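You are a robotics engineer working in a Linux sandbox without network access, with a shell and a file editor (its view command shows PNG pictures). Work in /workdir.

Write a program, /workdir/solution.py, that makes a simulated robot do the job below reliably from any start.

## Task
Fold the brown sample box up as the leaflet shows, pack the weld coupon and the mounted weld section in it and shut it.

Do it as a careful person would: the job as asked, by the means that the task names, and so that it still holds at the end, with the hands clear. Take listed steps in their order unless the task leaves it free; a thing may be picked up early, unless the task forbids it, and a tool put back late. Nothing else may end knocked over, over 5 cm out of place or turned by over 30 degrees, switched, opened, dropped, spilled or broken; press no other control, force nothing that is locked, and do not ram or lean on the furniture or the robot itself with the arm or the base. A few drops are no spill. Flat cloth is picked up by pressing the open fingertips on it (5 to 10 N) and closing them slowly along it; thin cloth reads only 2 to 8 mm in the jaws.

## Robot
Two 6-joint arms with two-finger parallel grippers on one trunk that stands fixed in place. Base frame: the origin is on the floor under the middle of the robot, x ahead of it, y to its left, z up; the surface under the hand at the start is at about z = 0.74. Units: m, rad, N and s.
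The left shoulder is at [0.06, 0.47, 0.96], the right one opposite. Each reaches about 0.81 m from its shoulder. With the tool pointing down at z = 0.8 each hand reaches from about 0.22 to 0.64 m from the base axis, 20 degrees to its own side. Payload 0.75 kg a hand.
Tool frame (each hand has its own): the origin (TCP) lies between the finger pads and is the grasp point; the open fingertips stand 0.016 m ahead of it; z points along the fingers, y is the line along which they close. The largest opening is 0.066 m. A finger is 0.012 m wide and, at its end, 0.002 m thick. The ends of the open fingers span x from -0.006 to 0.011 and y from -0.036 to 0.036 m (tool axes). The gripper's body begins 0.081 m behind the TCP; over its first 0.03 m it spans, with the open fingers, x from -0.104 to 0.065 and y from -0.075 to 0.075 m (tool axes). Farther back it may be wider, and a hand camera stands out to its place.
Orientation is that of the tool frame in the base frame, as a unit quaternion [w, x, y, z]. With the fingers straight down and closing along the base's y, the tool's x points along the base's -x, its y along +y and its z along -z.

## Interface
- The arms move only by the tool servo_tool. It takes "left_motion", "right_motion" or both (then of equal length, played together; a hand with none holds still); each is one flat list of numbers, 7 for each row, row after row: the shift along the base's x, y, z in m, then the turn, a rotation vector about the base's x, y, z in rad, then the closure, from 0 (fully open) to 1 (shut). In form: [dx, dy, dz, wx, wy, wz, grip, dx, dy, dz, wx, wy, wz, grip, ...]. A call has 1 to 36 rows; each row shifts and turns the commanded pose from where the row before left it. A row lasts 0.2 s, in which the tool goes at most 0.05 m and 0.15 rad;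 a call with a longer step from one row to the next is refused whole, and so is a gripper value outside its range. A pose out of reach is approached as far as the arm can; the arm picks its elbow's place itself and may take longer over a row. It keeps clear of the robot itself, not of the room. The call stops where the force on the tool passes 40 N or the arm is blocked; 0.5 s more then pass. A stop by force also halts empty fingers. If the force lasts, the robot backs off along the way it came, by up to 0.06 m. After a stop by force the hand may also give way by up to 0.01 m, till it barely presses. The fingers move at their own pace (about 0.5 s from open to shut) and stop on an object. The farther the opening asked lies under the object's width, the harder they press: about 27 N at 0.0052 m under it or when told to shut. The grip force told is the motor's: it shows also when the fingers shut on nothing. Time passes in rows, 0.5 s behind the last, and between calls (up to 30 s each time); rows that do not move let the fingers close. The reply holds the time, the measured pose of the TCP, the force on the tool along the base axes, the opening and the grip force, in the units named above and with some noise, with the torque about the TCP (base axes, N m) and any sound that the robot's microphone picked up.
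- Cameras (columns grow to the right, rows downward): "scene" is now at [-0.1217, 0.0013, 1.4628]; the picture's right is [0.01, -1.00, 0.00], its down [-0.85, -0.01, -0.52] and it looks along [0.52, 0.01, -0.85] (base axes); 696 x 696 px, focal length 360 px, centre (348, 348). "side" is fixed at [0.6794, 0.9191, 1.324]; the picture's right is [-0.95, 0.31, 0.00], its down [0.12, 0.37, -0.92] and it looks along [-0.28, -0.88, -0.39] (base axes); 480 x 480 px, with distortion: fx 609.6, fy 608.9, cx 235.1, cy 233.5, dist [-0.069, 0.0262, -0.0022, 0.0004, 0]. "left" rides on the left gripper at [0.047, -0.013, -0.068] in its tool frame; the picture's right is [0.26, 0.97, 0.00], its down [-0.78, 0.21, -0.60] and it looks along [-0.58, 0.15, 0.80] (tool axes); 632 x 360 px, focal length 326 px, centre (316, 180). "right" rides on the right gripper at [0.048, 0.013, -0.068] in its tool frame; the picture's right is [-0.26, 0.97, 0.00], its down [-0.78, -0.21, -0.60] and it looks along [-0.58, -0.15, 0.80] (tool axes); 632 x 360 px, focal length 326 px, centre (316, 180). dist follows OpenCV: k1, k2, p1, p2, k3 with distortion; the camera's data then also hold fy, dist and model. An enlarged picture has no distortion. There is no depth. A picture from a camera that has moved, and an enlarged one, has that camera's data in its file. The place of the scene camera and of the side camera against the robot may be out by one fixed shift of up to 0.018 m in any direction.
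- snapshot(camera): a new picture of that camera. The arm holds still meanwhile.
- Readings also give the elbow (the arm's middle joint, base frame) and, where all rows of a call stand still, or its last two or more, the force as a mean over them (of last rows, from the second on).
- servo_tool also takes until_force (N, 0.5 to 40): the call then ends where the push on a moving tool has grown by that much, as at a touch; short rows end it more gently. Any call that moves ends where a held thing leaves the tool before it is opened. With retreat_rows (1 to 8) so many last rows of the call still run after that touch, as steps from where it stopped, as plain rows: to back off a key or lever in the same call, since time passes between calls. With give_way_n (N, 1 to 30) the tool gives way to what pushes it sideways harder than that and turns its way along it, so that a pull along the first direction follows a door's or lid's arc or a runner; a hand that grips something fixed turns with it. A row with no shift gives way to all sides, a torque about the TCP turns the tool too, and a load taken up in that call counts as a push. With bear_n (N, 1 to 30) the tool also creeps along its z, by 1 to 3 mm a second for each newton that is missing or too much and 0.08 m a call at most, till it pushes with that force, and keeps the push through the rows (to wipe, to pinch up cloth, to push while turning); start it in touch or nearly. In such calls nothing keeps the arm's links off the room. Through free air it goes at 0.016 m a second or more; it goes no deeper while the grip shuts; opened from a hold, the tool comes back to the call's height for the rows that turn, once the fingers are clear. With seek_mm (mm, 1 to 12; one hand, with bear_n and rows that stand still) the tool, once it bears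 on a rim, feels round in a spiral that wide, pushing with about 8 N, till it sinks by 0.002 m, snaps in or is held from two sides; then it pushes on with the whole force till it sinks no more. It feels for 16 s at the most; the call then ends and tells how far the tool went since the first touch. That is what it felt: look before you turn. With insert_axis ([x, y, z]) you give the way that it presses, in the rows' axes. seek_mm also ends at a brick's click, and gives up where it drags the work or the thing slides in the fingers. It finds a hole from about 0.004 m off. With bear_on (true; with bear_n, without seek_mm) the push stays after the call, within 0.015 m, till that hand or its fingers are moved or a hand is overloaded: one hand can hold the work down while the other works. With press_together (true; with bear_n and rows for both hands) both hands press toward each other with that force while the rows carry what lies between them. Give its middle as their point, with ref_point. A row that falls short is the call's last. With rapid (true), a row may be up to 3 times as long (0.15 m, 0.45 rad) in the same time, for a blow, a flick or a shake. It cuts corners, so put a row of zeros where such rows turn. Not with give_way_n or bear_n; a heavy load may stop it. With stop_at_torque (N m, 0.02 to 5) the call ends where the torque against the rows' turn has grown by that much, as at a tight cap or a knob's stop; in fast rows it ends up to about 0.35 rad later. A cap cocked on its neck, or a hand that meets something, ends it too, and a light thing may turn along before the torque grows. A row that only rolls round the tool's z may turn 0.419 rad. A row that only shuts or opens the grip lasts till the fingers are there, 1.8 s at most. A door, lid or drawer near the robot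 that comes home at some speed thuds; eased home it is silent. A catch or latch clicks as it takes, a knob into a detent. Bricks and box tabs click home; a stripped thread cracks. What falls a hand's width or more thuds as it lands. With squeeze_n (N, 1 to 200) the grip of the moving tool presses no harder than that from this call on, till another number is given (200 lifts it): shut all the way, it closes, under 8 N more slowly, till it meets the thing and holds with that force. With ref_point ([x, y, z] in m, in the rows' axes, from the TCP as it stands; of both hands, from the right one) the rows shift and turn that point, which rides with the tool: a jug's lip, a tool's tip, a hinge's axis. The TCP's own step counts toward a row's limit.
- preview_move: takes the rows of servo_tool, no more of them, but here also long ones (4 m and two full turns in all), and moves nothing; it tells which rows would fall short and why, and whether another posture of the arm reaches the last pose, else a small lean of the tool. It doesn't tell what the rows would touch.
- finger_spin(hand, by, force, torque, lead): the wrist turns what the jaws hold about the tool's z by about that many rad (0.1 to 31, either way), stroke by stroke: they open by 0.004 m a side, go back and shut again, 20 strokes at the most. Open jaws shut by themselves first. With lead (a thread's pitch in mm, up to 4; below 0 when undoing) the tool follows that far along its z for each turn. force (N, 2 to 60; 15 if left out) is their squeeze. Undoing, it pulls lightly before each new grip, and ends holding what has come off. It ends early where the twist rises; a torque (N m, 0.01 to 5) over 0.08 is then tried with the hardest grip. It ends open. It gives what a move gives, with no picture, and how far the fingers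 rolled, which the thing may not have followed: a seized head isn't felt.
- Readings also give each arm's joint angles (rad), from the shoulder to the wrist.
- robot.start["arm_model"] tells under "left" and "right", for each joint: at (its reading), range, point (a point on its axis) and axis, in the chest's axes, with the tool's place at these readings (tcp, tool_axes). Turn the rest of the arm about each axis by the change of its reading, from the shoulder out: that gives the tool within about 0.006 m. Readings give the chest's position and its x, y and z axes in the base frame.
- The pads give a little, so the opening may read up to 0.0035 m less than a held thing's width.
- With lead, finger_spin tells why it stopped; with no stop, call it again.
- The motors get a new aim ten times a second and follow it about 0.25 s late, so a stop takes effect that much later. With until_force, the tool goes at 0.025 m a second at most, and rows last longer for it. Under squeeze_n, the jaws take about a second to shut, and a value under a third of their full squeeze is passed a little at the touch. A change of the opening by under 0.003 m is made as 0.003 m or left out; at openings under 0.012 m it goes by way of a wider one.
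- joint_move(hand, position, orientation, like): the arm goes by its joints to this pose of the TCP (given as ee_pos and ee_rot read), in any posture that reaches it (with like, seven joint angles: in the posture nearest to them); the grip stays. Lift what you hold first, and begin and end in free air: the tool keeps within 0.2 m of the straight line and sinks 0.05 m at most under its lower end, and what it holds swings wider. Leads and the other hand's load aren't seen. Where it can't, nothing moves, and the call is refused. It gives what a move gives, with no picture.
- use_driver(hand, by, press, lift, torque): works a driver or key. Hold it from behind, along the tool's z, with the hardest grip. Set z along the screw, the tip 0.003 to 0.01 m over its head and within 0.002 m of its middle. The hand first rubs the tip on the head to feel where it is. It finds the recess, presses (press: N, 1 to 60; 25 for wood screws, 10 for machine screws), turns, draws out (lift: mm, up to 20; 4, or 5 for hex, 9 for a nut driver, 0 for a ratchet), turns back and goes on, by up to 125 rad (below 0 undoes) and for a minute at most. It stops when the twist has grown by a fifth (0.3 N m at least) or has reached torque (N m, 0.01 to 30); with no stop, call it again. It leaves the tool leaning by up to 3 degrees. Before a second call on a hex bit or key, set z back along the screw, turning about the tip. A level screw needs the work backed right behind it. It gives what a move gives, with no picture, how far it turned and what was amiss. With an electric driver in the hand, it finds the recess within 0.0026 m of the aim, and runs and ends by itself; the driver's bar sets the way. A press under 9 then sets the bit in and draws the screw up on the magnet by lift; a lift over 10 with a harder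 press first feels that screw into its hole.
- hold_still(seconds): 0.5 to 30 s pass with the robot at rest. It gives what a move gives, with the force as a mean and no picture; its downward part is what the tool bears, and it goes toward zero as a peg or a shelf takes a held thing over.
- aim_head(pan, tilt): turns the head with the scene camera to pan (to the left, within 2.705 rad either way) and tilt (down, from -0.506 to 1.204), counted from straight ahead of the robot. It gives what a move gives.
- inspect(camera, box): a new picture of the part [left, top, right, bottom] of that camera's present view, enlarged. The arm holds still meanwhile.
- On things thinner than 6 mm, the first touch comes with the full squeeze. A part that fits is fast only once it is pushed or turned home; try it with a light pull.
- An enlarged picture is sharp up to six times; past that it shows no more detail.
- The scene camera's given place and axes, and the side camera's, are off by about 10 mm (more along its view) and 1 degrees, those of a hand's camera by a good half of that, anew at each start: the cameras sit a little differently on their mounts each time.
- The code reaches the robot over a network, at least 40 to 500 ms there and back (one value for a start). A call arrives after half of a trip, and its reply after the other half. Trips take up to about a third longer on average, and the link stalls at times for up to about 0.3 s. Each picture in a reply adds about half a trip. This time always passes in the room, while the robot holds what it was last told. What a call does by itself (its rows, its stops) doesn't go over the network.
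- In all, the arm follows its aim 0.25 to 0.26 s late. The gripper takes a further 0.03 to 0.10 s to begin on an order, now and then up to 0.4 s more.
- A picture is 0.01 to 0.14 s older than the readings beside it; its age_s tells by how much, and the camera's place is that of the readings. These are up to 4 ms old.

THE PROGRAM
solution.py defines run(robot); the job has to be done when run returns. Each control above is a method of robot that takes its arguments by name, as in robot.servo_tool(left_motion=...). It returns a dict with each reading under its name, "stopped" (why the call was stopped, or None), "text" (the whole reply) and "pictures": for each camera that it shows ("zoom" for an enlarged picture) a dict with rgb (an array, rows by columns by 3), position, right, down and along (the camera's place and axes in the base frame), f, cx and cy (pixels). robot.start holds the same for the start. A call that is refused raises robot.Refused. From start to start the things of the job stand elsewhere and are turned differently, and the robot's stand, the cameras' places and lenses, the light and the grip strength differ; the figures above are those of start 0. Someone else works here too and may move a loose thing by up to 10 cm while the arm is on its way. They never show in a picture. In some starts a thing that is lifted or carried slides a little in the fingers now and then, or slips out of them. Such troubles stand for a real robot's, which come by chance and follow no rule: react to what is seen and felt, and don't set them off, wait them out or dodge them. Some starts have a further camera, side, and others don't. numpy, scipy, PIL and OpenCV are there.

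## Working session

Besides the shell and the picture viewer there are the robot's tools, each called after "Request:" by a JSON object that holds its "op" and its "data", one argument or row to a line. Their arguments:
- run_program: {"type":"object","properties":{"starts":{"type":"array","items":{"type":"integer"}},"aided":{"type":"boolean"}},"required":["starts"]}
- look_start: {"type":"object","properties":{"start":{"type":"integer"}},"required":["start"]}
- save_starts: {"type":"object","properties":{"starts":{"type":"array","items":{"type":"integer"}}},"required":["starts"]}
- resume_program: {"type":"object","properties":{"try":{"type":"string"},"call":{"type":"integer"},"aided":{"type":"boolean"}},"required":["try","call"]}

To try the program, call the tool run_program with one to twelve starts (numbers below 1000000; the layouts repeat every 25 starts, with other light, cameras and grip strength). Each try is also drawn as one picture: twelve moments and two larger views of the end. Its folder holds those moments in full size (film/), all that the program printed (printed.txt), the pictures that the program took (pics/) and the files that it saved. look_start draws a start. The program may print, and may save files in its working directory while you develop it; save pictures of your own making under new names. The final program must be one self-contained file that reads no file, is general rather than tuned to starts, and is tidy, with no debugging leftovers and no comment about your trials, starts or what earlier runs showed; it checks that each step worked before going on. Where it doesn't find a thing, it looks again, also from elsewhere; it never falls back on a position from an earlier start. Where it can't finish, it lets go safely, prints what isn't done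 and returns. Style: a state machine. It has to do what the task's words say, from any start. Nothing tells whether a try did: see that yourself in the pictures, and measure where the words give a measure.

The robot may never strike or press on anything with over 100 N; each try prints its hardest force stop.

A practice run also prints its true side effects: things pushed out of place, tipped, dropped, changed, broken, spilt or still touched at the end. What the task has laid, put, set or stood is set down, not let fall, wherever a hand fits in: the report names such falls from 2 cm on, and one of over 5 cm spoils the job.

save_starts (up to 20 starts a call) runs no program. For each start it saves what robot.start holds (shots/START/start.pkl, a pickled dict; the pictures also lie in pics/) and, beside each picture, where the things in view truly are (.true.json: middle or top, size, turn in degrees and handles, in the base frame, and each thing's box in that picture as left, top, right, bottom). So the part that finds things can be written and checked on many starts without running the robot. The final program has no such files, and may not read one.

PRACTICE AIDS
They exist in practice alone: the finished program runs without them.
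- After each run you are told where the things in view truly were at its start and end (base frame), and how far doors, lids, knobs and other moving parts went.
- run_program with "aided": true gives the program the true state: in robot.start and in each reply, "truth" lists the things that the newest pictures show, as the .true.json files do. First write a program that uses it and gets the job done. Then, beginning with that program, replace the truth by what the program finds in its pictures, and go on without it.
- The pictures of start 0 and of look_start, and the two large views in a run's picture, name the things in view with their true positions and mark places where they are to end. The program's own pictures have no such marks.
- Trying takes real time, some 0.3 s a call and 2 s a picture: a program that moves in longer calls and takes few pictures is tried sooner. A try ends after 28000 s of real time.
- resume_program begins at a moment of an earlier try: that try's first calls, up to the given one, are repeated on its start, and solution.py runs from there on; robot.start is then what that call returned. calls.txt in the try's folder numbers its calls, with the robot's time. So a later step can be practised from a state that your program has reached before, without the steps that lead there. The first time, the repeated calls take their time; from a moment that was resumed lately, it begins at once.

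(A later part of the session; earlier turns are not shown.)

```bash
cd /workdir/dev; cat a_geo.py b_arm.py
```

```text
import re
from collections import Counter
from contextlib import suppress
from copy import copy
from functools import cached_property
from itertools import product

import cv2
import numpy as np
from scipy.optimize import least_squares
from scipy.sparse import coo_matrix
from scipy.sparse.csgraph import dijkstra
from scipy.spatial import ConvexHull, QhullError
from scipy.spatial.distance import cdist
from scipy.spatial.transform import Rotation

MM = 1e-3
TABLE = 0.74
UP = np.array([0.0, 0.0, 1.0])
HANDS = ("left", "right")
rad, deg = np.radians, np.degrees


# ---------------------------------------------------------------- geometry

def unit(v):
    v = np.asarray(v, float)
    return v / np.linalg.norm(v, axis=-1, keepdims=True)


def rot(v):
    return Rotation.from_rotvec(np.array(v, float)).as_matrix()


def rotvec(R):
    return Rotation.from_matrix(np.array(R)).as_rotvec()


def turn(axis, angle):
    """Rotation matrices about the x (0), y (1) or z (2) axis, for one angle or many."""
    c, s = np.cos(angle), np.sin(angle)
    i, j = (axis + 1) % 3, (axis + 2) % 3
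    R = np.zeros(np.shape(angle) + (3, 3))
    R[..., axis, axis] = 1
    R[..., i, i], R[..., j, j], R[..., j, i], R[..., i, j] = c, c, s, -s
    return R


def frame(z, y):
    """Tool orientation with the fingers along z, closing as nearly as may be along y."""
    z = unit(z)
    y = unit(y - z * np.sum(y * z, -1, keepdims=True))
    return np.stack([np.cross(y, z), y, z], -1)


def wrap(angle):
    return (angle + np.pi) % (2 * np.pi) - np.pi


def other(hand):
    return HANDS[hand == "left"]


def outline_points(corners, step):
    corners = np.asarray(corners, float)
    return np.vstack([np.linspace(a, b, max(1, int(np.ceil(np.linalg.norm(b - a) / step))), endpoint=False)
                      for a, b in zip(corners, np.roll(corners, -1, 0))])


def thinned(points, cell):
    return points[np.unique((points / cell).round(), axis=0, return_index=True)[1]]


class Solid:
    """A convex body: tells how far points lie outside it, and has points of its own."""

    def __init__(self, corners, step=0.015):
        corners = np.asarray(corners, float)
        hull = ConvexHull(corners)
        self.planes = np.unique(hull.equations.round(5), axis=0)
        edges = {tuple(sorted((t[i], t[i - 1]))) for t in hull.simplices for i in range(3)}
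        self.points = np.unique(np.vstack([outline_points(corners[list(e)], step) for e in edges]).round(5), axis=0)
        self.corners = corners

    @classmethod
    def block(cls, xs, ys, zs, step=0.015):
        return cls([(x * MM, y * MM, z * MM) for x in xs for y in ys for z in zs], step)

    def distance(self, points):
        return (self.planes[:, :3] @ points.T + self.planes[:, 3:]).max(0)

    @cached_property
    def facing(self):
        """Directions in which a hand over the table may be parted from it, and how far it reaches in each."""
        normals = self.planes[self.planes @ [0.42, 0, TABLE + 0.1, 1] > -0.45, :3]
        normals = normals[normals[:, 2] > -0.5]
        between = [a * k + b * (1 - k) for i, a in enumerate(normals) for b in normals[:i] if abs(a @ b) < 0.6 for k in (0.3, 0.7)]
        directions = unit([*normals, *between])
        return directions, (self.corners @ directions.T).max(0)


# ---------------------------------------------------------------- the arms' shape

SHOULDER = {"left": np.array([0.06, 0.47, 0.96]), "right": np.array([0.06, -0.47, 0.96])}
UPPER_ARM, FOREARM, HAND_LENGTH, ELBOW_SET = np.hypot(0.06, 0.3), 0.3, 0.1997, np.arctan2(0.06, 0.3)
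OPENING, TIP = 0.066, np.array([0.0034, 0.0, 0.016])
PLATFORM = Solid.block((-200, 185), (-620, 620), (770, 835), 1)
PALM = [Solid.block((-37, 37), (-75, 75), (-108, -81)), Solid.block((-32, 32), (-28, 28), (-215, -108), 0.025),
        Solid.block((-104, -37), (-25, 25), (-155, -95), 0.025), Solid.block((37, 66), (-28, 28), (-100, -66), 0.025)]
PALM_POINTS = np.vstack([part.points for part in PALM])
PALM_CORNERS = np.vstack([part.corners for part in PALM])
FINGER = {side: Solid([((x + k * half) * MM, side * y * MM, z * MM) for k in (-1, 1)
                       for x, z, half, ys in ((3.4, 16, 5, (0, 2)), (1, -37, 21, (4, 24)), (0, -59, 29, (6, 26)), (0, -81, 29, (6, 26)))
                       for y in ys], 0.006) for side in (-1, 1)}


def fingertip(side, grip):
    """The inner edge of one fingertip (side -1 or 1), or the middle between both (0), in the tool's frame."""
    return TIP + [0, side * OPENING / 2 * (1 - grip), 0]


def finger_points(side, grip):
    return FINGER[side].points + fingertip(side, grip) - TIP


def hand_points(grip):
    return np.vstack([PALM_POINTS, finger_points(-1, grip), finger_points(1, grip)])


def hand_corners(grip):
    return np.vstack([PALM_CORNERS, *(FINGER[side].corners + fingertip(side, grip) - TIP for side in (-1, 1))])


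def finger_gap(side, grip, points):
    return FINGER[side].distance(points - fingertip(side, grip) + TIP).min(initial=1)


def palm_gap(points):
    return min(part.distance(points).min(initial=1) for part in PALM)


def hand_gap(grip, points):
    """How near these points, given in the tool's frame, come to the hand."""
    return min(palm_gap(points), finger_gap(-1, grip, points), finger_gap(1, grip, points))


def forward(hand, q):
    """TCP, orientation, and the six joints' axes and places."""
    waist = turn(2, q[0])
    elbow = SHOULDER[hand] + waist @ turn(1, q[1] + ELBOW_SET)[:, 2] * UPPER_ARM
    fore = waist @ turn(1, q[1] + q[2])
    wrist = elbow + fore[:, 2] * FOREARM
    rolled = fore @ turn(2, q[3])
    R = rolled @ turn(1, q[4]) @ turn(2, q[5])
    axes = np.array([UP, waist[:, 1], waist[:, 1], fore[:, 2], rolled[:, 1], R[:, 2]])
    places = np.array([SHOULDER[hand], SHOULDER[hand], elbow, wrist, wrist, wrist])
    return wrist + R[:, 2] * HAND_LENGTH, R, axes, places


def inverse(hand, p, R):
    """Joint angles for one TCP pose or many; an arm that falls short comes out stretched."""
    w = p - R[..., 2] * HAND_LENGTH - SHOULDER[hand]
    c = np.clip((np.sum(w * w, -1) - UPPER_ARM ** 2 - FOREARM ** 2) / (2 * UPPER_ARM * FOREARM), -1, 1)
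    bend = np.arccos(c)
    waist = np.arctan2(w[..., 1], w[..., 0])
    lean = (np.arctan2(np.hypot(w[..., 0], w[..., 1]), w[..., 2])
            - np.arctan2(FOREARM * np.sin(bend), UPPER_ARM + FOREARM * c))
    M = np.swapaxes(turn(2, waist) @ turn(1, lean + bend), -1, -2) @ R
    return np.stack([waist, lean - ELBOW_SET, bend + ELBOW_SET, np.arctan2(M[..., 1, 2], M[..., 0, 2]),
                     np.arccos(np.clip(M[..., 2, 2], -1, 1)), np.arctan2(M[..., 2, 1], -M[..., 2, 0])], -1)


def jacobian(hand, q, point):
    _, _, axes, places = forward(hand, q)
    return np.vstack([np.cross(axes, point - places).T, axes.T])


def strain(q):
    """Cost of a posture: grows toward a stretched elbow, a straight wrist and the joints' ends."""
    bend, roll, pitch, spin = deg(q[..., 2] - ELBOW_SET), abs(deg(q[..., 3])), deg(q[..., 4]), abs(deg(q[..., 5]))
    cost = 0
    for value, easy, limit in ((deg(q[..., 1]), 58, 66), (bend, 40, 14), (pitch, 26, 8), (pitch, 105, 122),
                               (roll, 120, 166), (spin, 135, 168)):
        x = np.maximum(0, (value - easy) / (limit - easy))
        cost = cost + np.where(x > 1, np.inf, 2 * x ** 2)
    return cost


# ---------------------------------------------------------------- the box's shape

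CARD, FLEX = 0.0028, 7.0


class Panel:
    """One panel of the flat blank, in mm about the floor's middle, with y toward the lid."""

    def __init__(self, parent, out, hinge, corners):
        self.parent, self.out = parent, np.array([*out, 0.0])
        self.axis = np.cross(self.out, UP)
        self.corners = np.array([(x, y, 0.0) for x, y in corners]) * MM
        self.hinge = self.out * hinge * MM
        self.hinge = self.hinge + self.axis * np.mean(self.corners @ self.axis)
        self.length = np.max((self.corners - self.hinge) @ self.out)
        self.width = np.ptp(self.corners @ self.axis)
        self.rim = np.mean((self.corners - self.hinge)[(self.corners - self.hinge) @ self.out > self.length - MM] @ self.axis)
        self.solid = Solid(np.vstack([self.corners + UP * CARD / 2, self.corners - UP * CARD / 2]), 1)
        middle = self.corners.mean(0)
        self.points = np.vstack([outline_points(middle + (self.corners - middle) * k, step)
                                 for k, step in ((1, 0.007), (0.65, 0.014), (0.3, 0.014))])

    def at(self, out, along=0.0, up=0.0):
        return self.hinge + self.out * out + self.axis * along + UP * up


def make_panels():
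    def mirrored(half):
        return half + [(-x, y) for x, y in reversed(half)]

    panels = {
        "floor": Panel(None, (0, 1), 0, mirrored([(91.5, -81.5), (91.5, 81.5)])),
        "front wall": Panel("floor", (0, -1), 81.5, mirrored([(93, -129.6), (93, -81.5)])),
        "wall top": Panel("front wall", (0, -1), 129.6, mirrored([(89, -136.3), (89, -129.6)])),
        "inner wall": Panel("wall top", (0, -1), 136.3, mirrored(
            [(33.5, -181.2), (33.5, -184.4), (69, -184.4), (69, -181.2), (86.4, -181.2), (89, -136.3)])),
        "back wall": Panel("floor", (0, 1), 81.5, mirrored([(91.5, 81.5), (91.5, 129.7)])),
        "lid": Panel("back wall", (0, 1), 129.7, mirrored([(87.5, 129.7), (87.5, 282.6)])),
        "flap": Panel("lid", (0, 1), 282.6, mirrored([(81.9, 282.6), (70.5, 322.5)]))}
    for name, s in (("right", 1), ("left", -1)):
        def add(part, parent, out, hinge, corners):
            panels[f"{name} {part}"] = Panel(parent, out, hinge, [(s * x, y) for x, y in corners][::s])

        add("side", "floor", (s, 0), 91.5, [(91.5, -78.5), (139.8, -78.5), (139.8, 78.5), (91.5, 78.5)])
        add("front ear", f"{name} side", (0, -1), 78.3,
            [(95, -137.3), (128.2, -137.3), (137.8, -117.5), (137.8, -78.3), (95, -78.3)])
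        add("back ear", f"{name} side", (0, 1), 78.3,
            [(95, 78.3), (137.8, 78.3), (137.8, 113.6), (127.7, 133.4), (95, 133.4)])
        add("wing", "lid", (s, 0), 87, [(87, 135.7), (94.7, 137.4), (103.5, 142.7), (111.2, 152.3), (118.8, 164.6),
                                        (126.9, 179.5), (126.9, 260.5), (87, 275.5)])
    return panels


PANELS = make_panels()


class Box:
    """The box's shape with each crease folded by so many degrees, in a frame that stands under the floor's middle."""

    def __init__(self, angles=None, load=(), R=np.eye(3), p=UP * (TABLE + CARD / 2)):
        self.angles = {**{name: 0.0 for name in PANELS if name != "floor"}, **(angles or {})}
        self.load, self.frames = load, {"floor": (R, p)}

    def folded(self, angles):
        return Box({**self.angles, **angles}, self.load, *self.frames["floor"])

    def creased(self, name, top):
        """The box as it springs back after this crease has been folded so far."""
        splayed = {ear: -12 for ear, panel in PANELS.items() if panel.parent == name and "ear" in ear}
        return self.folded({name: 0.63 * (top - 14), **splayed})

    @property
    def rolled(self):
        return bool(self.angles["front wall"] > 80 and self.angles["wall top"] + self.angles["inner wall"] > 165)

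    @property
    def shut(self):
        return bool(self.angles["back wall"] > 80 and self.angles["back wall"] + self.angles["lid"] > 175)

    def rocked(self, angle):
        """The box as it is with the raised lid pressed down by this angle: the crease gives, then the tray rises."""
        give = min(angle, FLEX)
        back, pivot = turn(0, -rad(angle - give)), self.point("lid", PANELS["lid"].hinge)
        R, p = self.frames["floor"]
        return Box({**self.angles, "lid": self.angles["lid"] - give}, self.load, back @ R, pivot + back @ (p - pivot))

    def tipped(self, angle):
        """The box as it is with the back wall flat on the table and the tray turned up by this angle."""
        back, pivot = turn(0, -rad(angle)), self.point("floor", PANELS["back wall"].hinge)
        R, p = self.frames["floor"]
        return Box({**self.angles, "back wall": angle}, self.load, back @ R, pivot + back @ (p - pivot))

    def at(self, place):
        """The box in the base's frame."""
        R, p = self.frames["floor"]
        return Box(self.angles, [place.world(points) for points in self.load], place.R @ R, place.world(p))

    def frame(self, name):
        if name not in self.frames:
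            panel = PANELS[name]
            R, p = self.frame(panel.parent)
            fold = rot(panel.axis * rad(self.angles[name]))
            self.frames[name] = R @ fold, p + R @ (panel.hinge - fold @ panel.hinge)
        return self.frames[name]

    def point(self, name, flat_point):
        R, p = self.frame(name)
        return flat_point @ R.T + p

    def cloud(self, names=PANELS):
        return np.vstack([np.zeros((0, 3)), *(self.point(name, PANELS[name].points) for name in names), *self.load])


def spot(x, y, z=2.8):
    """A place in the box's frame, in mm and with z counted from the table."""
    return np.array([x, y, z]) * MM + UP * TABLE


def flat(x, y, z=1.4):
    """A place on the blank, in mm and with z counted from the middle of the card."""
    return np.array([x, y, z]) * MM


class Place:
    """Where something stands on the table."""

    def __init__(self, x=0.0, y=0.0, yaw=0.0):
        self.p, self.yaw, self.R = np.array([x, y, 0.0]), yaw, turn(2, yaw)

    def world(self, points):
        return points @ self.R.T + self.p

    def local(self, points):
        return (points - self.p) @ self.R

    def of(self, place):
        """The other place as seen from this one."""
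        return Place(*self.local(place.p)[:2], place.yaw - self.yaw)

    def then(self, place):
        """The place that is seen like this from this one."""
        return Place(*self.world(place.p)[:2], self.yaw + place.yaw)

    def apart(self, goal):
        return np.linalg.norm(goal.p - self.p) + 0.15 * abs(wrap(goal.yaw - self.yaw))


SECTION, COUPON = "mounted weld section", "weld coupon"
SIZES = {SECTION: np.array([0.04, 0.04, 0.019]), COUPON: np.array([0.08, 0.042, 0.019])}


class Item:
    """A thing to pack, lying on the table or on the box's floor."""

    def __init__(self, name, place, base=TABLE, measured=False):
        self.name, self.place, self.base, self.round, self.measured = name, place, base, name == SECTION, measured
        angles = rad(np.arange(0, 360, 45))
        rim = np.c_[np.cos(angles), np.sin(angles)] if self.round else np.array([(1, 1), (1, -1), (-1, -1), (-1, 1)])
        self.corners = place.world(np.array([(*(xy * SIZES[name][:2] / 2), base + z) for xy in rim for z in (0, SIZES[name][2])]))

    @cached_property
    def solid(self):
        return Solid(self.corners, 0.008)

    def stowed(self, place):
        """Whether it lies in the box that stands here, clear of where the flap and the wings come down."""
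        return self.base > TABLE and (abs(place.local(self.corners)[:, :2] - [0, 0.007]) < [0.083, 0.073]).all()


# ---------------------------------------------------------------- driving the soft arms

STIFFNESS = np.array([65.0, 250.0, 200.0, 60.0, 100.0, 8.0])
SAG = np.array([0.0, 2.07, 1.8, 10.5, 3.5, 0.0]) * 1e-3
STICTION = np.array([1.5, 4.7, 6.3, 2.5, 2.4, 1.9]) * 1e-3
LOAD_STICTION = np.array([0.0, 0.96, 0.0, 0.0, 0.0, 0.0]) * 1e-3


def weight_torque(hand, q):
    _, R, axes, places = forward(hand, q)
    elbow, wrist = places[2], places[3]
    links = ((0.3 * SHOULDER[hand] + 0.7 * elbow, 0.9, 2), ((elbow + wrist) / 2, 1.2, 3), (wrist + R[:, 2] * 0.09, 0.9, 6))
    return sum(np.sum(axes * np.cross(centre - places, -UP * 9.81 * mass), 1) * (np.arange(6) < joints)
               for centre, mass, joints in links)


def joint_steps(corners):
    return np.vstack([np.linspace(a, b, int(np.abs((b - a) / [0.06, 0.07, 0.1, 0.13, 0.13, 0.13]).max()) + 2)[1:]
                      for a, b in zip(corners, corners[1:])])


def truly(hand, faults, p, R):
    """Where the tool is when it reads this pose. The faults are those of the joints, the shoulder's place and lean, and the tool's."""
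    q = inverse(hand, p, R)
    (p0, R0), (p1, R1) = forward(hand, q)[:2], forward(hand, q + faults[:6])[:2]
    lean, R = rot([*faults[9:11], 0]), R1 @ R0.T @ R
    return SHOULDER[hand] + faults[6:9] + lean @ (p + p1 - p0 + R @ faults[11:14] - SHOULDER[hand]), lean @ R @ rot(faults[14:])


def as_read(hand, faults, p, R):
    read = p, R
    for _ in range(3):
        there, turned = truly(hand, faults, *read)
        read = read[0] + p - there, R @ turned.T @ read[1]
    return read


class Trouble(Exception):
    """A move that cannot be made, or did not go as it should."""


class Arm:
    """One arm. Goals are for a point on the tool, in the work's frame; the command leads them by what friction and load take."""

    def __init__(self, hand, reply):
        self.hand, self.point, self.work, self.faults = hand, TIP, Place(), np.zeros(17)
        self.read(reply)
        self.grip = float(np.clip(1 - self.width / OPENING, 0, 1))
        self.restart()

    def read(self, reply):
        w, x, y, z = reply[self.hand + "_ee_rot"]
        self.reading = np.array(reply[self.hand + "_ee_pos"]), Rotation.from_quat([x, y, z, w]).as_matrix()
        self.p, self.R = truly(self.hand, self.faults, *self.reading)
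        self.q = inverse(self.hand, *self.reading)
        self.force, self.width = np.array(reply[self.hand + "_force"]), reply[self.hand + "_gripper_width"]

    def calibrate(self, faults):
        self.goal = truly(self.hand, faults, *as_read(self.hand, self.faults, *self.goal))
        self.faults = faults
        self.p, self.R = truly(self.hand, faults, *self.reading)

    def restart(self):
        """Reckons anew what the arm is commanded to, from where it rests and what it bears."""
        self.goal, self.push, self.lag, self.bias = (self.p, self.R), np.zeros(3), np.zeros(6), np.zeros(6)
        self.command = self.command_for(self.q, -UP * max(0, self.force[2] - 3))

    def command_for(self, q, push):
        p, R = as_read(self.hand, self.faults, *self.goal)
        weight = weight_torque(self.hand, q)
        lead = ((STICTION + LOAD_STICTION * abs(weight)) * self.lag - SAG * weight
                + jacobian(self.hand, q, p + R @ self.point)[:3].T @ push / STIFFNESS)
        lead = self.bias + jacobian(self.hand, q, p) @ lead
        return p + lead[:3], rot(lead[3:]) @ R

    @property
    def tip(self):
        return self.work.local(self.p + self.R @ self.point)

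    @property
    def aim(self):
        return self.work.local(self.goal[0] + self.goal[1] @ self.point)

    @property
    def error(self):
        return self.tip - self.aim

    def register(self):
        """In free air, takes what is left of the error as a mistake about the pose that the robot was commanded to."""
        self.command = (self.command[0] + self.p - self.goal[0], self.command[1] @ self.goal[1].T @ self.R)
        self.goal = (self.p, self.R)

    def anchor(self, mask=np.eye(3)):
        """Takes the place where the tool has been stopped as its goal."""
        self.goal = (self.goal[0] + self.work.R @ mask @ self.error, self.goal[1])

    def correct(self, gain=0.9, mask=np.eye(3)):
        twist = rotvec(self.goal[1] @ self.R.T) * gain
        self.bias = self.bias + np.r_[-gain * self.work.R @ mask @ self.error - np.cross(twist, self.R @ self.point), twist]

    def joint_way(self, goals, grip):
        """Waypoints that carry the arm through these joint angles, along straight lines in joint space."""
        poses = [forward(self.hand, q)[:2] for q in joint_steps([inverse(self.hand, *self.goal), *goals])]
        return [dict(to=self.work.local(p + R @ self.point), R=self.work.R.T @ R, grip=grip, step=0.05)
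                for p, R in poses]

    def rows(self, way):
        """Rows for a list of waypoints (to, R, grip, push, and step or rows to pace them), each with its waypoint's number and the state after it."""
        rows = []
        q = inverse(self.hand, *self.goal)
        for number, w in enumerate(way):
            R, push, grip = self.goal[1], self.push, self.grip
            start = self.goal[0] + R @ self.point
            shift = self.work.R @ (w["to"] - self.aim) if "to" in w else np.zeros(3)
            swing = rotvec(self.work.R @ w["R"] @ R.T) if "R" in w else np.zeros(3)
            n = int(max(w.get("rows", 1), np.ceil(np.linalg.norm(shift) / w.get("step", 0.04) - 1e-6),
                        np.ceil(np.linalg.norm(swing) / 0.13 - 1e-6)))
            for k in np.arange(1, n + 1) / n:
                tip, Rk = start + shift * k, rot(swing * k) @ R
                self.goal = (tip - Rk @ self.point, Rk)
                self.push = push + (w.get("push", push) - push) * k
                self.grip = grip + (w.get("grip", grip) - grip) * k
                before, q = q, inverse(self.hand, *self.goal)
                self.lag = np.clip(self.lag + (q - before) / 0.003, -1, 1)
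                if "heading" in w:
                    motion = np.linalg.pinv(jacobian(self.hand, q, tip), 0.01) @ np.r_[self.work.R @ w["heading"], 0, 0, 0]
                    self.lag = np.clip(motion * 2, -1, 1)
                command = self.command_for(q, self.work.R @ self.push)
                d, r = command[0] - self.command[0], rotvec(command[1] @ self.command[1].T)
                parts = int(max(1, np.ceil(np.linalg.norm(d) / 0.0495), np.ceil(np.linalg.norm(r) / 0.149)))
                self.command = command
                rows += [([*d / parts, *r / parts, np.clip(self.grip, 0, 1)], number, (self.goal, self.push, self.grip))] * parts
        return rows


class Body:
    """Both arms, and the calls that move them."""

    def __init__(self, robot):
        self.robot = robot
        self.arms = {hand: Arm(hand, robot.start) for hand in HANDS}
        self.sounds = ""

    def move(self, ways, holding=False, retries=4, **options):
        """Plays the hands' waypoints together. Card that merely brushes both fingers and then leaves them does not end the move."""
        rows = {hand: self.arms[hand].rows(way) for hand, way in ways.items()}
        count = max(map(len, rows.values())) + 1
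        for r in rows.values():
            r += [([0.0] * 6 + r[-1][0][6:], *r[-1][1:])] * (count - len(r))
        for first in range(0, count, 36):
            reply = self.robot.servo_tool(**{hand + "_motion": [float(x) for row in r[first:first + 36] for x in row[0]]
                                             for hand, r in rows.items()}, **options)
            self.update(reply, ways)
            if not reply["stopped"]:
                continue
            row, rest = re.search(r"row (\d+).*the held thing left", reply["stopped"]), {}
            for hand, arm in self.arms.items():
                last, bias = dict(to=arm.aim, R=arm.work.R.T @ arm.goal[1], grip=arm.grip, push=arm.push), arm.bias
                arm.restart()
                if row and retries and not holding:
                    arm.bias, rest[hand] = bias, [last]
                    if hand in ways:
                        _, number, (arm.goal, arm.push, arm.grip) = rows[hand][min(first + int(row[1]), count) - 1]
                        rest[hand] = ways[hand][number:] + [last]
            if not rest:
                raise Trouble(reply["stopped"])
            return self.move(rest, holding, retries - 1, **options)

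    def update(self, reply, hands=()):
        for arm in self.arms.values():
            arm.read(reply)
        self.sounds += reply["text"]

    def settle(self, *hands, within=0.001, tries=3):
        for _ in range(tries):
            astray = [hand for hand in hands if np.linalg.norm(self.arms[hand].error) > within]
            if not astray:
                return
            for hand in astray:
                self.arms[hand].correct()
            self.move({hand: [{}] for hand in astray})

    def wait(self, seconds):
        self.update(self.robot.hold_still(seconds=seconds))
```

```bash
cd /workdir/dev; cat c_plan.py
```

```text
# ---------------------------------------------------------------- choosing how to hold the hands

HOVER, WORST = 0.10, 8.0
HOME = {hand: inverse(hand, np.array([0.27, s * 0.42, 1.03]), frame(-UP, np.array([s * 0.2, 1.0, 0.0])))
        for hand, s in (("left", 1), ("right", -1))}


def tool_directions(tilts, step=15):
    return np.array([[np.sin(t) * np.cos(a), np.sin(t) * np.sin(a), -np.cos(t)]
                     for t in rad(tilts) for a in rad(np.arange(0, 360 if t else 1, step))])


AROUND = np.array([[np.cos(e) * np.cos(a), np.cos(e) * np.sin(a), np.sin(e)]
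                   for e in rad(np.arange(-48, 49, 12)) for a in rad(np.arange(0, 360, 12))])


def any_roll(directions, step=30):
    return np.array([frame(z, np.array([0.0, 1.0, 0.0])) @ turn(2, a)
                     for z in directions for a in rad(np.arange(0, 360, step))])


def overhang(R, side, grip):
    """How far the lowest corner of a fingertip lies under its inner edge."""
    corners = np.vstack([FINGER[s].corners - TIP for s in ((side,) if side else (-1, 1))])
    return -(corners @ R[2]).min()


def crowding(gap, wanted):
    return np.where(gap < 0, np.inf, 4 * np.maximum(0, 1 - gap / wanted) ** 2)


def forearm(hand, q):
    return np.linspace(*forward(hand, q)[3][2:4], 6)


class Room:
    """The table's edges, each an outward normal and an offset, and the things that stand around."""

    def __init__(self, edges=((0, 0, -1),), things=()):
        self.edges, self.things = np.array(edges, float), [PLATFORM, *things]

    def inside(self, points):
        """How far these points lie within the table's edges."""
        return -(points[..., :2] @ self.edges[:, :2].T + self.edges[:, 2]).max(-1)

    def without(self, *things):
        return Room(self.edges, [thing for thing in self.things[1:] if thing not in things])

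    def gap(self, points):
        return min(thing.distance(points).min() for thing in self.things)


class Stroke:
    """One way for a hand to do a piece of work: a path for one fingertip or for the middle between both (side 0).

    The orientation and the grip are given once, or for each step of the path.
    """

    def __init__(self, R, side, grip, path, cost=0.0, **details):
        self.turns, self.grips = np.reshape(R, (-1, 3, 3)), np.atleast_1d(grip)
        self.R, self.side, self.grip, self.path, self.cost = self.turns[0], side, self.grips[0], np.array(path), cost
        self.point = fingertip(side, self.grip)
        self.tcps = self.path - (self.turns @ np.array([fingertip(side, g) for g in self.grips])[..., None])[..., 0]
        self.__dict__.update(details)


class Choices:
    """The strokes that one hand may choose from. For each step of their paths, `boxes` has the box as it will then be."""

    def __init__(self, strokes, boxes, touched, brushing=False):
        self.strokes = list(strokes)
        self.paths = np.array([k.path for k in self.strokes])
        steps = np.r_[np.arange(len(boxes)), 0, -1]
        self.tcps = np.array([k.tcps[steps] for k in self.strokes])
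        self.tcps[:, -2:] += UP * HOVER
        self.R, self.grips = np.array([k.turns for k in self.strokes]), self.strokes[0].grips
        if self.R.shape[1] > 1 or len(self.grips) > 1:
            self.R, self.grips = self.R[:, steps % self.R.shape[1]], self.grips[steps % len(self.grips)]
        self.wrists = self.tcps - self.R[..., 2] * HAND_LENGTH
        self.wrist_terms = np.ascontiguousarray(np.dstack([self.wrists, np.sum(self.wrists ** 2, -1)]).swapaxes(0, 1))
        self.corners = (np.array([hand_corners(g) for g in self.grips]) @ np.swapaxes(self.R, -1, -2)).astype(np.float32)
        low = (self.corners[:, :, :len(PALM_CORNERS), 2].min(2) + self.tcps[..., 2]).min(1) - TABLE
        self.cost = np.array([k.cost for k in self.strokes]) + crowding(low - 0.004, 0.02)
        self.clouds = [(box.cloud(), box.cloud([n for n in PANELS if n not in touched])) for box in boxes]
        if brushing:
            self.clouds[1:] = [(rest, rest) for _, rest in self.clouds[1:]]
        self.checked = np.zeros(len(self.strokes), bool)

    def extent(self, directions, steps, which=slice(None)):
        """How far the hand reaches in each direction during these steps."""
        directions = directions.T.astype(np.float32)
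        corners = np.ascontiguousarray(np.moveaxis(self.corners[which], 2, 0))
        reach = (corners.reshape(-1, 3) @ directions).reshape(*corners.shape[:3], directions.shape[1]).max(0)
        return (reach + self.tcps[which].astype(np.float32) @ directions)[:, steps].max(1)

    def check_box(self, i):
        """Adds the cost of coming near the box, on the way down, at work and on the way up, and returns it."""
        k, palm, finger = self.strokes[i], np.inf, np.inf
        for j, up in [(j, 0) for j in range(len(k.path))] + [(j, up) for j in (0, -1) for up in (0.3, 0.7)]:
            R, grip = k.turns[j % len(k.turns)], k.grips[j % len(k.grips)]
            whole, rest = ((cloud - k.tcps[j] - UP * HOVER * up) @ R for cloud in self.clouds[j])
            whole, rest = (cloud[(abs(cloud - [-0.02, 0, -0.07]) < [0.11, 0.1, 0.1]).all(1)] for cloud in (whole, rest))
            palm = min(palm, palm_gap(whole))
            finger = min(finger, *(finger_gap(side, grip, rest if k.side in (0, side) else whole) for side in (-1, 1)))
        extra = crowding(palm - 0.003, 0.02) + crowding(finger - 0.002, 0.008)
        self.cost[i] += extra
        self.checked[i] = True
        return extra

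    def costs(self, hand, places, room, limit=WORST):
        """The cost of each stroke with the box at each of these places in turn, and the joint angles along those under the limit."""
        near = np.flatnonzero(self.cost < limit)
        for place in places:
            shoulder = place.local(SHOULDER[hand])
            stretch = (self.wrist_terms @ np.r_[-2 * shoulder, 1]).max(0) + shoulder @ shoulder
            near = near[stretch[near] < (UPPER_ARM + FOREARM) ** 2]
        cost = np.full(len(self.cost), np.inf)
        if not len(near):
            return cost, {}
        q = inverse(hand, np.stack([place.world(self.tcps[near]) for place in places], 1),
                    np.array([place.R for place in places])[:, None] @ self.R[near, None])
        strains = strain(q).max(1)
        cost[near] = self.cost[near] + np.maximum(strains[:, :-2].max(1), 0.3 * strains[:, -2:].max(1))
        q, near = q[cost[near] < limit], near[cost[near] < limit]
        chain = q[:, :, np.r_[-2, np.arange(q.shape[2] - 2), -1]]
        jump = np.maximum(*(abs(np.diff(chain, axis=axis)).max((1, 2, 3), initial=0) for axis in (1, 2)))
        gap, paths = np.where(jump > 1.3, -1.0, 1.0), self.paths[near]
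        for place in places if len(near) else ():
            gap = np.minimum(gap, np.where(paths[..., 2] < TABLE + 0.012, room.inside(place.world(paths)) - 0.01, 1).min(1))
            for thing in room.things:
                directions, extent = thing.facing
                offset, directions = place.p @ directions.T - extent, directions @ place.R
                rough = np.minimum((self.tcps[near] @ directions.T).min(1) - 0.1, (self.wrists[near] @ directions.T).min(1) - 0.11)
                close = np.flatnonzero(((rough + offset).max(1) < 0.031) & (gap > 0))
                gap[close] = np.minimum(gap[close], (offset - self.extent(-directions, slice(None), near[close])).max(1))
        cost[near] += crowding(gap - 0.006, 0.025)
        return cost, dict(zip(near, q))


class Plan:
    def __init__(self, cost=np.inf, hand=None, worker=None, holder=None):
        self.cost, self.hand, self.worker, self.holder = cost, hand, worker, holder
        self.strokes = {hand: worker, other(hand): holder} if holder else {hand: worker}


class Job:
    """A piece of work for a working hand and a holding hand, planned in the box's frame.

    The outcome is the box as it should be afterwards.
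    Each of the phases names the steps of the worker's and of the holder's path that take place at the same time.
    """

    def __init__(self, outcome, workers, holders=None, phases=((slice(None), slice(None)),)):
        self.outcome, self.workers, self.holders, self.way = outcome, workers, holders, []
        gaps = np.full((len(workers.strokes), 1), np.inf)
        for steps, held in phases if holders else ():
            reach = holders.extent(-AROUND, held)
            gaps = np.minimum(gaps, [-(reach + row).min(1) for row in workers.extent(AROUND, steps)])
        self.together = crowding(gaps - 0.008, 0.025).astype(np.float32)
        self.sweep = thinned(np.vstack([whole for choices in (workers, holders) if choices for whole, _ in choices.clouds]), 0.012)

    def room(self, room):
        """The room, with only those things in it that the hands have to keep off."""
        return room

    def standing(self, room, place):
        """The cost of the box itself standing here."""
        return crowding(room.gap(place.world(self.sweep)) - 0.002, 0.012) + crowding(room.inside(place.p) - 0.03, 0.05)

    def plan(self, room, *places, limit=WORST):
        """The best pair of strokes; the cost is infinite where there is none under the limit."""
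        best, standing = Plan(), max(self.standing(room, place) for place in places)
        for hand in HANDS if standing < limit else ():
            work, joints = self.workers.costs(hand, places, room, limit - standing)
            work += standing
            if work.min() >= limit:
                continue
            hold, held = np.zeros(1), np.broadcast_to(HOME[other(hand)], (1, 1, 3, 6))
            if self.holders:
                hold, held = self.holders.costs(other(hand), places, room, limit - work.min())
            rows, columns = np.flatnonzero(work < limit - hold.min()), np.flatnonzero(hold < limit - work.min())
            total = self.together[np.ix_(rows, columns)] + work[rows, None] + hold[columns]
            while total.size and total.min() < limit:
                row, column = np.unravel_index(total.argmin(), total.shape)
                i, j = rows[row], columns[column]
                if not self.workers.checked[i]:
                    total[row] += self.workers.check_box(i)
                elif self.holders and not self.holders.checked[j]:
                    total[:, column] += self.holders.check_box(j)
                elif arms_clear({hand: joints[i], other(hand): held[j]}, room):
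                    limit = total[row, column]
                    best = Plan(limit, hand, self.workers.strokes[i], self.holders and self.holders.strokes[j])
                else:
                    total[row, column] = np.inf
        return best

    def give_up(self, hands, plan):
        """Lets go of the box in the middle of the work."""
        hands.move({hand: [dict(grip=stroke.grip, rows=3)] for hand, stroke in plan.strokes.items()})
        hands.let_go(*plan.strokes)

    def best_place(self, room, choices, limit=WORST):
        """Of these places, in the order of their own costs, the one where the job goes best even if the box ends up a little off."""
        best = (limit, None)
        for place, extra in choices:
            if extra >= best[0]:
                break
            cost = self.plan(room, place, limit=best[0] - extra).cost
            for shift in ((0.01, 0, 0.04), (-0.01, 0, -0.04), (0, 0.012, -0.04), (0, -0.012, 0.04)):
                if cost + extra < best[0]:
                    off = Place(*(np.r_[place.p[:2], place.yaw] + shift))
                    cost = max(cost, self.plan(room, off, limit=best[0] - extra).cost)
            if cost + extra < best[0]:
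                best = (cost + extra, place)
        return best


def arms_clear(joints, room):
    """Whether the forearms keep off each other and off the things around."""
    left, right = (np.vstack([forearm(hand, q) for q in joints[hand][[0, -1], [0, -3]]]) for hand in HANDS)
    return np.linalg.norm(left[:, None] - right, axis=-1).min() > 0.11 and room.gap(np.vstack([left, right])) > 0.05


class Routes:
    """The places to which the box can be slid from where it stands, and the shortest way to each that is clear and not barred."""

    STEP, BOUNDS = np.array([0.02, 0.03]), np.array([(0.27, -0.36), (0.62, 0.28)])

    def __init__(self, room, box, place, barred):
        first, last = np.sort(np.vstack([(self.BOUNDS - place.p[:2]) / self.STEP, [0, 0]]).astype(int), axis=0)[[0, -1]]
        cells = np.stack(np.meshgrid(*map(np.arange, first, last + 1), indexing="ij"), -1)
        xy, yaws, cloud = place.p[:2] + cells * self.STEP, place.yaw + rad(np.arange(0, 360, 10)), thinned(box.cloud(), 0.018)
        gaps = np.stack([self.gap(room, cloud, xy, yaw) for yaw in yaws], -1)
        nodes = np.arange(gaps.size).reshape(gaps.shape)
        self.poses = np.c_[np.repeat(xy.reshape(-1, 2), len(yaws), 0), np.tile(yaws, gaps.size // len(yaws))]
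        self.start, self.chequered = nodes[(*-first, 0)], np.indices(gaps.shape).sum(0).ravel() % 2 == 0
        toll = np.where(gaps > min(0.003, gaps.flat[self.start] - 0.002), 1 + 3 * np.maximum(0, 1 - gaps / 0.025) ** 2, np.inf).ravel()
        for place in barred:
            toll[self.apart(place) < 0.028] = np.inf
        links = []
        for move in filter(any, product((-1, 0, 1), repeat=3)):
            within = ((cells + move[:2] >= first) & (cells + move[:2] <= last)).all(-1)
            a, b = nodes[within].ravel(), np.roll(nodes, np.negative(move), (0, 1, 2))[within].ravel()
            links.append(np.c_[a, b, toll[b] * np.linalg.norm(np.r_[self.STEP, 0.026] * move)])
        a, b, length = np.vstack([link[np.isfinite(link[:, 2])] for link in links]).T
        graph = coo_matrix((length, (a.astype(int), b.astype(int))), (gaps.size,) * 2)
        self.lengths, self.before = dijkstra(graph, indices=self.start, return_predecessors=True)

    @staticmethod
    def gap(room, cloud, xy, yaw):
        """How far the box keeps from things, and its weight from the table's edges, at each of these places."""
        R = turn(2, yaw)
        gap = np.minimum(*(room.inside(xy + R[:2, 1] * y) for y in (0, 0.09))) - 0.03
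        for thing in room.things:
            apart = np.float32(xy @ thing.planes[:, :2].T)[..., None] + np.float32(thing.planes @ np.c_[cloud @ R.T, np.ones(len(cloud))].T)
            gap = np.minimum(gap, apart.max(-2).min(-1))
        return gap

    def places(self):
        """The places that can be reached, the nearest first, each with the cost of getting there."""
        order = np.argsort(self.lengths)[1:np.isfinite(self.lengths).sum()]
        order = order[self.chequered[order]]
        return ((Place(*self.poses[node]), 0.6 + 3 * self.lengths[node]) for node in order)

    def apart(self, place):
        return np.linalg.norm(self.poses[:, :2] - place.p[:2], axis=1) + 0.15 * abs(wrap(self.poses[:, 2] - place.yaw))

    def way_to(self, goal):
        apart = self.apart(goal)
        nodes = [np.where(np.isfinite(self.lengths), apart, np.inf).argmin()]
        while nodes[-1] != self.start:
            nodes.append(self.before[nodes[-1]])
        way = [Place(*self.poses[node]) for node in nodes[::-1]]
        return way[:max(1, len(way) - 1)] + [goal] if apart[nodes[0]] < 0.035 else way
```

```bash
cd /workdir/dev; sed -n 1,330p d_ops.py
```

```text
# ---------------------------------------------------------------- the moves that the jobs are made of

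VERTICAL = np.diag([0.0, 0.0, 1.0])
CREASE = 1.4


class Hands(Body):
    def __init__(self, robot):
        super().__init__(robot)
        self.room, self.obstacle = Room(), np.zeros((1, 3))

    def work_at(self, place, box, room):
        for arm in self.arms.values():
            arm.work = place
        self.room, self.obstacle = room, np.vstack([place.world(box.cloud()), *(thing.points for thing in room.things)])

    def clearance(self, hand, steps, grip):
        gap, points = np.inf, hand_points(grip)
        for q in steps:
            p, R = forward(hand, q)[:2]
            gap = min(gap, self.room.gap(points @ R.T + p), self.room.gap(forearm(hand, q)) - 0.04,
                      hand_gap(grip, (self.obstacle - p) @ R), (points @ R[2]).min() + p[2] - TABLE)
        return gap

    def travel(self, goals):
        """Takes the arms to these joint angles and grips, arching the shoulder as far as is needed to pass over things."""
        ways = {}
        for hand, (goal, grip) in goals.items():
            arm = self.arms[hand]
            start = inverse(hand, *arm.goal)
            routes = []
            for arch in (0, 0.15, 0.3, 0.45):
                up = np.array([0, -arch, 0, 0, 0, 0])
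                route = [start + (goal - start) * share + up for share in (0.1, 0.9) if arch] + [goal]
                routes.append((min(0.04, self.clearance(hand, joint_steps([start, *route])[1:-1:2], grip)) - 0.01 * arch, route))
                if routes[-1][0] > 0.03:
                    break
            ways[hand] = arm.joint_way(max(routes, key=lambda r: r[0])[1], grip)
        self.move(ways)

    def ferry(self, hand, stroke):
        """Carries a held item to above where this stroke begins, as low over the table and the box as may be."""
        arm = self.arms[hand]
        way = [dict(to=arm.aim, R=arm.work.R.T @ arm.goal[1]),
               *arm.joint_way([inverse(hand, arm.work.world(stroke.tcps[0] + UP * 0.04), arm.work.R @ stroke.R)], arm.grip)]
        obstacle, heights = arm.work.local(self.obstacle), []
        for w in way:
            near = np.linalg.norm(obstacle[:, :2] - w["to"][:2], axis=1) < 0.06
            w["to"][2] = obstacle[near, 2].max(initial=TABLE + 0.006) + 0.02
            while w["to"][2] < TABLE + 0.2 and hand_gap(0.4, (obstacle - w["to"]) @ w["R"] + arm.point) < 0.008:
                w["to"][2] += 0.01
            heights.append(w["to"][2])
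        for k, w in enumerate(way):
            w["to"][2], w["step"] = max(heights[max(0, k - 1):k + 2]), 0.025
        self.move({hand: way}, holding=True)

    def home(self, *hands):
        hands = hands or HANDS
        self.travel({hand: (HOME[hand], self.arms[hand].grip) for hand in hands})
        astray = [hand for hand in hands if np.linalg.norm(self.arms[hand].error) > 0.004]
        if astray:
            self.move({hand: self.arms[hand].joint_way([HOME[hand] - 0.06, HOME[hand]], self.arms[hand].grip) + [{}]
                       for hand in astray})
            for hand in astray:
                self.arms[hand].register()

    def hover(self, strokes):
        goals = {}
        for hand, k in strokes.items():
            arm = self.arms[hand]
            arm.point = k.point
            goals[hand] = inverse(hand, arm.work.world(k.tcps[0] + UP * HOVER), arm.work.R @ k.R), k.grip
        self.travel(goals)

    def let_go(self, *hands, by=UP * 0.02):
        for hand in hands:
            self.arms[hand].anchor()
            self.arms[hand].bias = np.zeros(6)
        self.move({hand: [dict(push=np.zeros(3), rows=2, heading=unit(by)), dict(to=self.arms[hand].aim + by, step=0.01)]
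                   for hand in hands})

    def leave(self, *hands):
        aims = {hand: self.arms[hand].aim for hand in hands}
        self.move({hand: [dict(to=aim + UP * max(0, TABLE + HOVER + 0.02 - aim[2]))] for hand, aim in aims.items()})
        self.home(*hands)

    def free(self):
        """Opens both hands, wherever they are, and takes them home."""
        for arm in self.arms.values():
            arm.restart()
        self.move({hand: [dict(grip=min(arm.grip, 0.5), rows=3)] for hand, arm in self.arms.items()})
        self.leave(*HANDS)

    def touch(self, spots):
        """Lowers the fingertips till they rest on what lies at these places."""
        self.move({hand: [dict(to=at + UP * 0.03), dict(to=at + UP * 0.008, step=0.011)] for hand, at in spots.items()})
        self.settle(*spots, within=0.0015, tries=1)
        sinking = dict(spots)
        for depth in np.arange(-0.002, 0.018, 0.003):
            before = {hand: self.arms[hand].tip[2] for hand in sinking}
            self.move({hand: [dict(to=at - UP * depth, step=0.004, heading=-UP)] for hand, at in sinking.items()})
            sinking = {hand: at for hand, at in sinking.items()
                       if depth < 0 or self.arms[hand].error[2] < 0.002 or before[hand] - self.arms[hand].tip[2] > 0.001}
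            if not sinking:
                break
        for hand in spots:
            self.arms[hand].anchor(VERTICAL)

    def press(self, hand, at, force):
        self.touch({hand: at})
        self.move({hand: [dict(push=-min(force, 18) * UP, rows=3, heading=-UP)]})
        if force > 18:
            self.move({hand: [dict(push=-np.clip(force + 19 - self.arms[hand].force[2], 12, force) * UP, rows=2)]})

    def pinch(self, hand, at):
        self.move({hand: [dict(to=at, step=0.03)]})
        self.settle(hand, within=0.002, tries=1)
        self.move({hand: [dict(grip=1.0, rows=3)]})

    def meet_edge(self, hand, way, force):
        """Slides a fingertip lightly along the table till it pushes on an edge with this force."""
        arm, hold = self.arms[hand], self.arms[other(hand)].push
        start = arm.tip
        self.move({hand: [dict(push=-UP, heading=UP, rows=2)]})
        for share in (0.15, 0.3, 0.5, 0.75, 1, 1, 1, 1):
            gone = (arm.tip - start) @ way
            self.move({hand: [dict(to=start + way * (gone + 0.0015), heading=way, rows=2, push=force * share * way - UP)],
                       other(hand): [dict(push=hold - 0.5 * force * share * way, rows=2)]})
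            if (arm.tip - start) @ way > 0.02:
                break
            if share == 1 and (arm.tip - start) @ way - gone < 0.0007:
                return
        raise Trouble("the fingertip found no edge")

    def sweep(self, hand, waypoint, angles, hold, back):
        """Carries a fingertip round a crease, holds it there so that the crease sets, and goes back."""
        arm = self.arms[hand]
        for a, b in zip(angles, angles[1:]):
            self.move({hand: [waypoint(x, 1) for x in ((a + b) / 2, b)]})
            arm.correct(0.7)
        self.settle(hand)
        self.wait(hold)
        arm.bias = arm.bias * 0.5
        self.move({hand: [waypoint(x, 0.8 - k / 5) for k, x in enumerate(np.linspace(angles[-1], back, 6)[1:])]})


# ---------------------------------------------------------------- the jobs

PRESSING = any_roll(tool_directions((0, 15, 30, 42), 30))


def pressing(routes, boxes, touched=("floor", "lid", "back wall"), orientations=PRESSING):
    """Choices that bring the shut fingertips along one of these routes, each a list of places and a cost."""
    return Choices((Stroke(R, 0, 1.0, path + lift, cost + 1.5 * (1 + R[2, 2]))
                    for R in orientations for lift in [UP * overhang(R, 0, 1.0)] for path, cost in routes), boxes, touched)


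def lifting_orientations(out):
    """Orientations in which one finger's inner face looks at an edge, leaning back from it a little."""
    for lean in (12, 20, 30):
        c, s = np.cos(rad(lean)), np.sin(rad(lean))
        face, down = UP * s - out * c, -UP * c - out * s
        for skew in (0, 14, -14, 28, -28):
            for side in (-1, 1):
                yield frame(rot(face * rad(skew)) @ down, -side * face), side, ((lean - 14) / 18) ** 2 + (skew / 28) ** 2


def ramp_orientations(axis, inward, least):
    """Orientations in which one open finger's inner face is a ramp under an edge that runs along this axis."""
    for z in tool_directions((22, 28, 35, 42, 50)):
        face = unit(np.cross(z, axis))
        face = face * np.sign(face[2])
        lean = deg(np.arcsin(face[2]))
        if z @ inward > 0 and least <= lean <= 62:
            for side in (-1, 1):
                yield frame(z, -side * face), side, lean, max(0, (least + 20 - lean) / 16) ** 2 + 0.8 * (z @ axis) ** 2


class Slide(Job):
    """Moves the box over the table, along a way that is known to be clear."""

    name, STEPS = "move the box", 40

    def standing(self, room, place):
        return 0

    def leg(self, room, way):
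        """The plan for as much of the way as can be done in one go."""
        for count in range(min(len(way), self.STEPS + 1), 1, -1):
            self.way = way[:count]
            plan = self.plan(room, *(way[k] for k in np.unique(np.linspace(0, count - 1, 4).astype(int))),
                             limit=4.5 if count > 4 else WORST)
            if plan.hand:
                return plan
        return Plan()


class Drag(Slide):
    """Slides the box under the fingertips of both hands. These slip round on the card, so they turn farther than the box is to."""

    FORCE, SLIP, STEPS = 5.0, 1.3, 6

    def __init__(self, box):
        spots = {"floor": [(0, -40), (0, 40)], "inner wall": [(-60, -158), (60, -158)], "front wall": [(0, -106)], "back wall": [(0, 106)],
                 "lid": [(0, 200)], "right side": [(115, -55), (115, 40)], "left side": [(-115, -55), (-115, 40)]}
        lying = [name for name in spots if box.frame(name)[0][2, 2] > 0.998]
        choices = pressing([(np.array([spot(*xy)]), 0) for name in lying for xy in spots[name]], [box], (*lying, "wall top"),
                           any_roll(tool_directions((0, 20, 38), 45), 45))
        super().__init__(box, choices, choices)
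        self.together += crowding(np.linalg.norm(choices.paths - choices.paths[:, 0], axis=-1) - 0.12, 0.2)

    def perform(self, hands, hand, worker, holder):
        strokes, start = {hand: worker, other(hand): holder}, self.way[0]
        hands.touch({h: k.path[0] for h, k in strokes.items()})
        hands.move({h: [dict(rows=5)] for h in HANDS}, bear_n=self.FORCE)
        steps = [start.of(place) for place in self.way]
        pivot = np.mean([k.path[0] for k in strokes.values()], 0)
        ways = {h: [] for h in HANDS}
        for h in HANDS:
            tips = [step.world(pivot) + turn(2, self.SLIP * wrap(step.yaw)) @ (hands.arms[h].aim - pivot) for step in steps]
            ways[h] = [dict(to=to, R=step.R @ strokes[h].R, rows=4, push=4 * (to - last) / (np.linalg.norm(to - last) + 0.003))
                       for step, to, last in zip(steps[1:], tips[1:], tips)] + [dict(rows=3)]
        hands.move(ways, bear_n=self.FORCE)
        for arm in hands.arms.values():
            arm.restart()
        hands.let_go(*HANDS, by=UP * 0.03)


class Carry(Slide):
    """Pinches a standing wall and slides the box by it."""

    GRIP = 0.4

    def __init__(self, box, walls):
        strokes = []
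        for name in walls:
            normal = box.frame(name)[0][:, 2]
            for along in (-0.04, 0, 0.04):
                at = box.point(name, PANELS[name].at(0.028, along, 0.0034 * (name == "front wall")))
                for skew in (0, 15, -15, 30, -30):
                    z = rot(normal * rad(skew)) @ -(box.frame(name)[0] @ PANELS[name].out)
                    strokes += [Stroke(frame(z, side * normal), 0, self.GRIP, [at], (skew / 30) ** 2) for side in (-1, 1)]
        super().__init__(box, Choices(strokes, [box], (*walls, "wall top", "inner wall")))

    def perform(self, hands, hand, worker, holder):
        hands.pinch(hand, worker.path[0])
        steps = [self.way[0].of(place) for place in self.way]
        hands.move({hand: [dict(to=step.world(worker.path[0]) + UP * 0.002, R=step.R @ worker.R, step=0.02) for step in steps]}, holding=True)
        hands.settle(hand, within=0.003, tries=1)
        hands.move({hand: [dict(grip=self.GRIP, rows=2)]})


def sliding(box, room, way):
    """The job that takes the box farthest along this way, and its plan."""
    walls = [name for name in ("left side", "right side") if 60 < box.angles[name] < 112] + ["front wall"] * box.rolled
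    if walls:
        job = Carry(box, walls)
        plan = job.leg(room, way)
        if plan.hand:
            return job, plan
    job = Drag(box)
    return job, job.leg(room, way)


class RaiseLid(Job):
    """Lifts the flap's edge by friction, so that the lid's crease sets a little folded and the box can rock on it."""

    name, TOP, FORCE = "lid", 58, 8.0

    def __init__(self, box):
        flap = PANELS["flap"]
        self.out, self.radius = flap.out, flap.length + PANELS["lid"].length
        self.angles = np.linspace(max(0, box.angles["lid"]), self.TOP, 15)
        boxes = [box.folded({"lid": a}) for a in self.angles[::7]]
        edges = {along: np.array([b.point("flap", flap.at(flap.length, along)) for b in boxes]) for along in (-0.04, 0, 0.04)}
        workers = (Stroke(R, side, 0.0, edge + UP * (overhang(R, side, 0) - CARD / 2), cost + (along / 0.08) ** 2)
                   for R, side, cost in lifting_orientations(self.out) for along, edge in edges.items())
        routes = [(np.array([spot(x, 103)]), abs(x) / 80) for x in (-45, 0, 45)]
        super().__init__(box.folded({"lid": 20}), Choices(workers, boxes, ("flap",)), pressing(routes, boxes[-1:]))

    def perform(self, hands, hand, worker, holder):
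        arm, out = hands.arms[hand], self.out
        hands.press(other(hand), holder.path[0], 20)
        spokes = np.outer(np.cos(rad(self.angles)), out) + np.outer(np.sin(rad(self.angles)), UP)
        height, start = spokes[0][2] * self.radius, worker.path[0] + out * 0.008
        if height < 0.012:
            hands.touch({hand: start - UP * height})
        else:
            hands.move({hand: [dict(to=start - UP * 0.01, step=0.02)]})
        hands.meet_edge(hand, -spokes[0], self.FORCE)
        hinge = arm.tip - spokes[0] * self.radius
        hands.move({hand: [dict(to=hinge + r * self.radius, push=-self.FORCE * r) for r in spokes[1:]]})
        hands.wait(3)
        hands.move({hand: [dict(push=np.zeros(3), rows=3, heading=out)], other(hand): [dict(push=-20 * UP, rows=3)]})
        hands.let_go(hand, by=out * 0.05 + UP * 0.02)
        hands.let_go(other(hand))


class FoldOver(Job):
    """Rocks the box on its raised lid to get a finger under a flat panel, then folds that panel up and over."""

    def __init__(self, box, name, top, hold=8):
        self.name, self.top, self.hold = name, top, hold
        panel = self.panel = PANELS[name]
        self.on_lid, lid = panel.parent == "lid", box.angles["lid"] + box.angles["back wall"]
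        whole_front = name == "front wall"
        length = 0.0997 if whole_front else panel.length
        self.radius, self.down = length - 0.013, box.rocked(lid) if self.on_lid else box
        tilt = deg(np.arcsin(0.026 / abs(panel.at(length, panel.rim)[1] - PANELS["lid"].hinge[1])))
        rocked = box.rocked(np.clip(lid - tilt if self.on_lid else tilt + FLEX, 0, lid))
        angles = np.linspace(0, top, 5)[1:]
        boxes = [rocked, rocked] + [self.down.folded({name: a}) for a in angles]
        workers = []
        for along in panel.rim + np.array([0, -0.18, 0.18]) * panel.width:
            under = np.array([self.down.point(panel.parent, panel.at(d, along, -CARD / 2)) for d in (length + 0.012, self.radius)])
            arc = [self.place(a, along) for a in angles]
            for R, side, lean, cost in ramp_orientations(panel.axis, -panel.out, 18 if whole_front else 28):
                workers.append(Stroke(R, side, 0.0, [*(under + UP * overhang(R, side, 0)), *arc],
                                      cost + ((along - panel.rim) / 0.06) ** 2, lean=lean, along=along))
        touched = (name, "inner wall", *(n for n, p in PANELS.items() if p.parent == name))
        routes = []
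        for a in (0.015, -0.03):
            for b in (-0.035, 0, 0.035):
                at = PANELS[panel.parent].corners.mean(0) + UP * CARD / 2 + panel.out * a + panel.axis * b
                first = at if self.on_lid else flat(0, 205)
                routes.append((np.array([box.point("lid", first), rocked.point("lid", first), self.down.point(panel.parent, at)]),
                               ((a - 0.015) / 0.07) ** 2 + (b / 0.07) ** 2))
        super().__init__(box.creased(name, top), Choices(workers, boxes, touched), pressing(routes, [box, rocked, boxes[-1]]),
```

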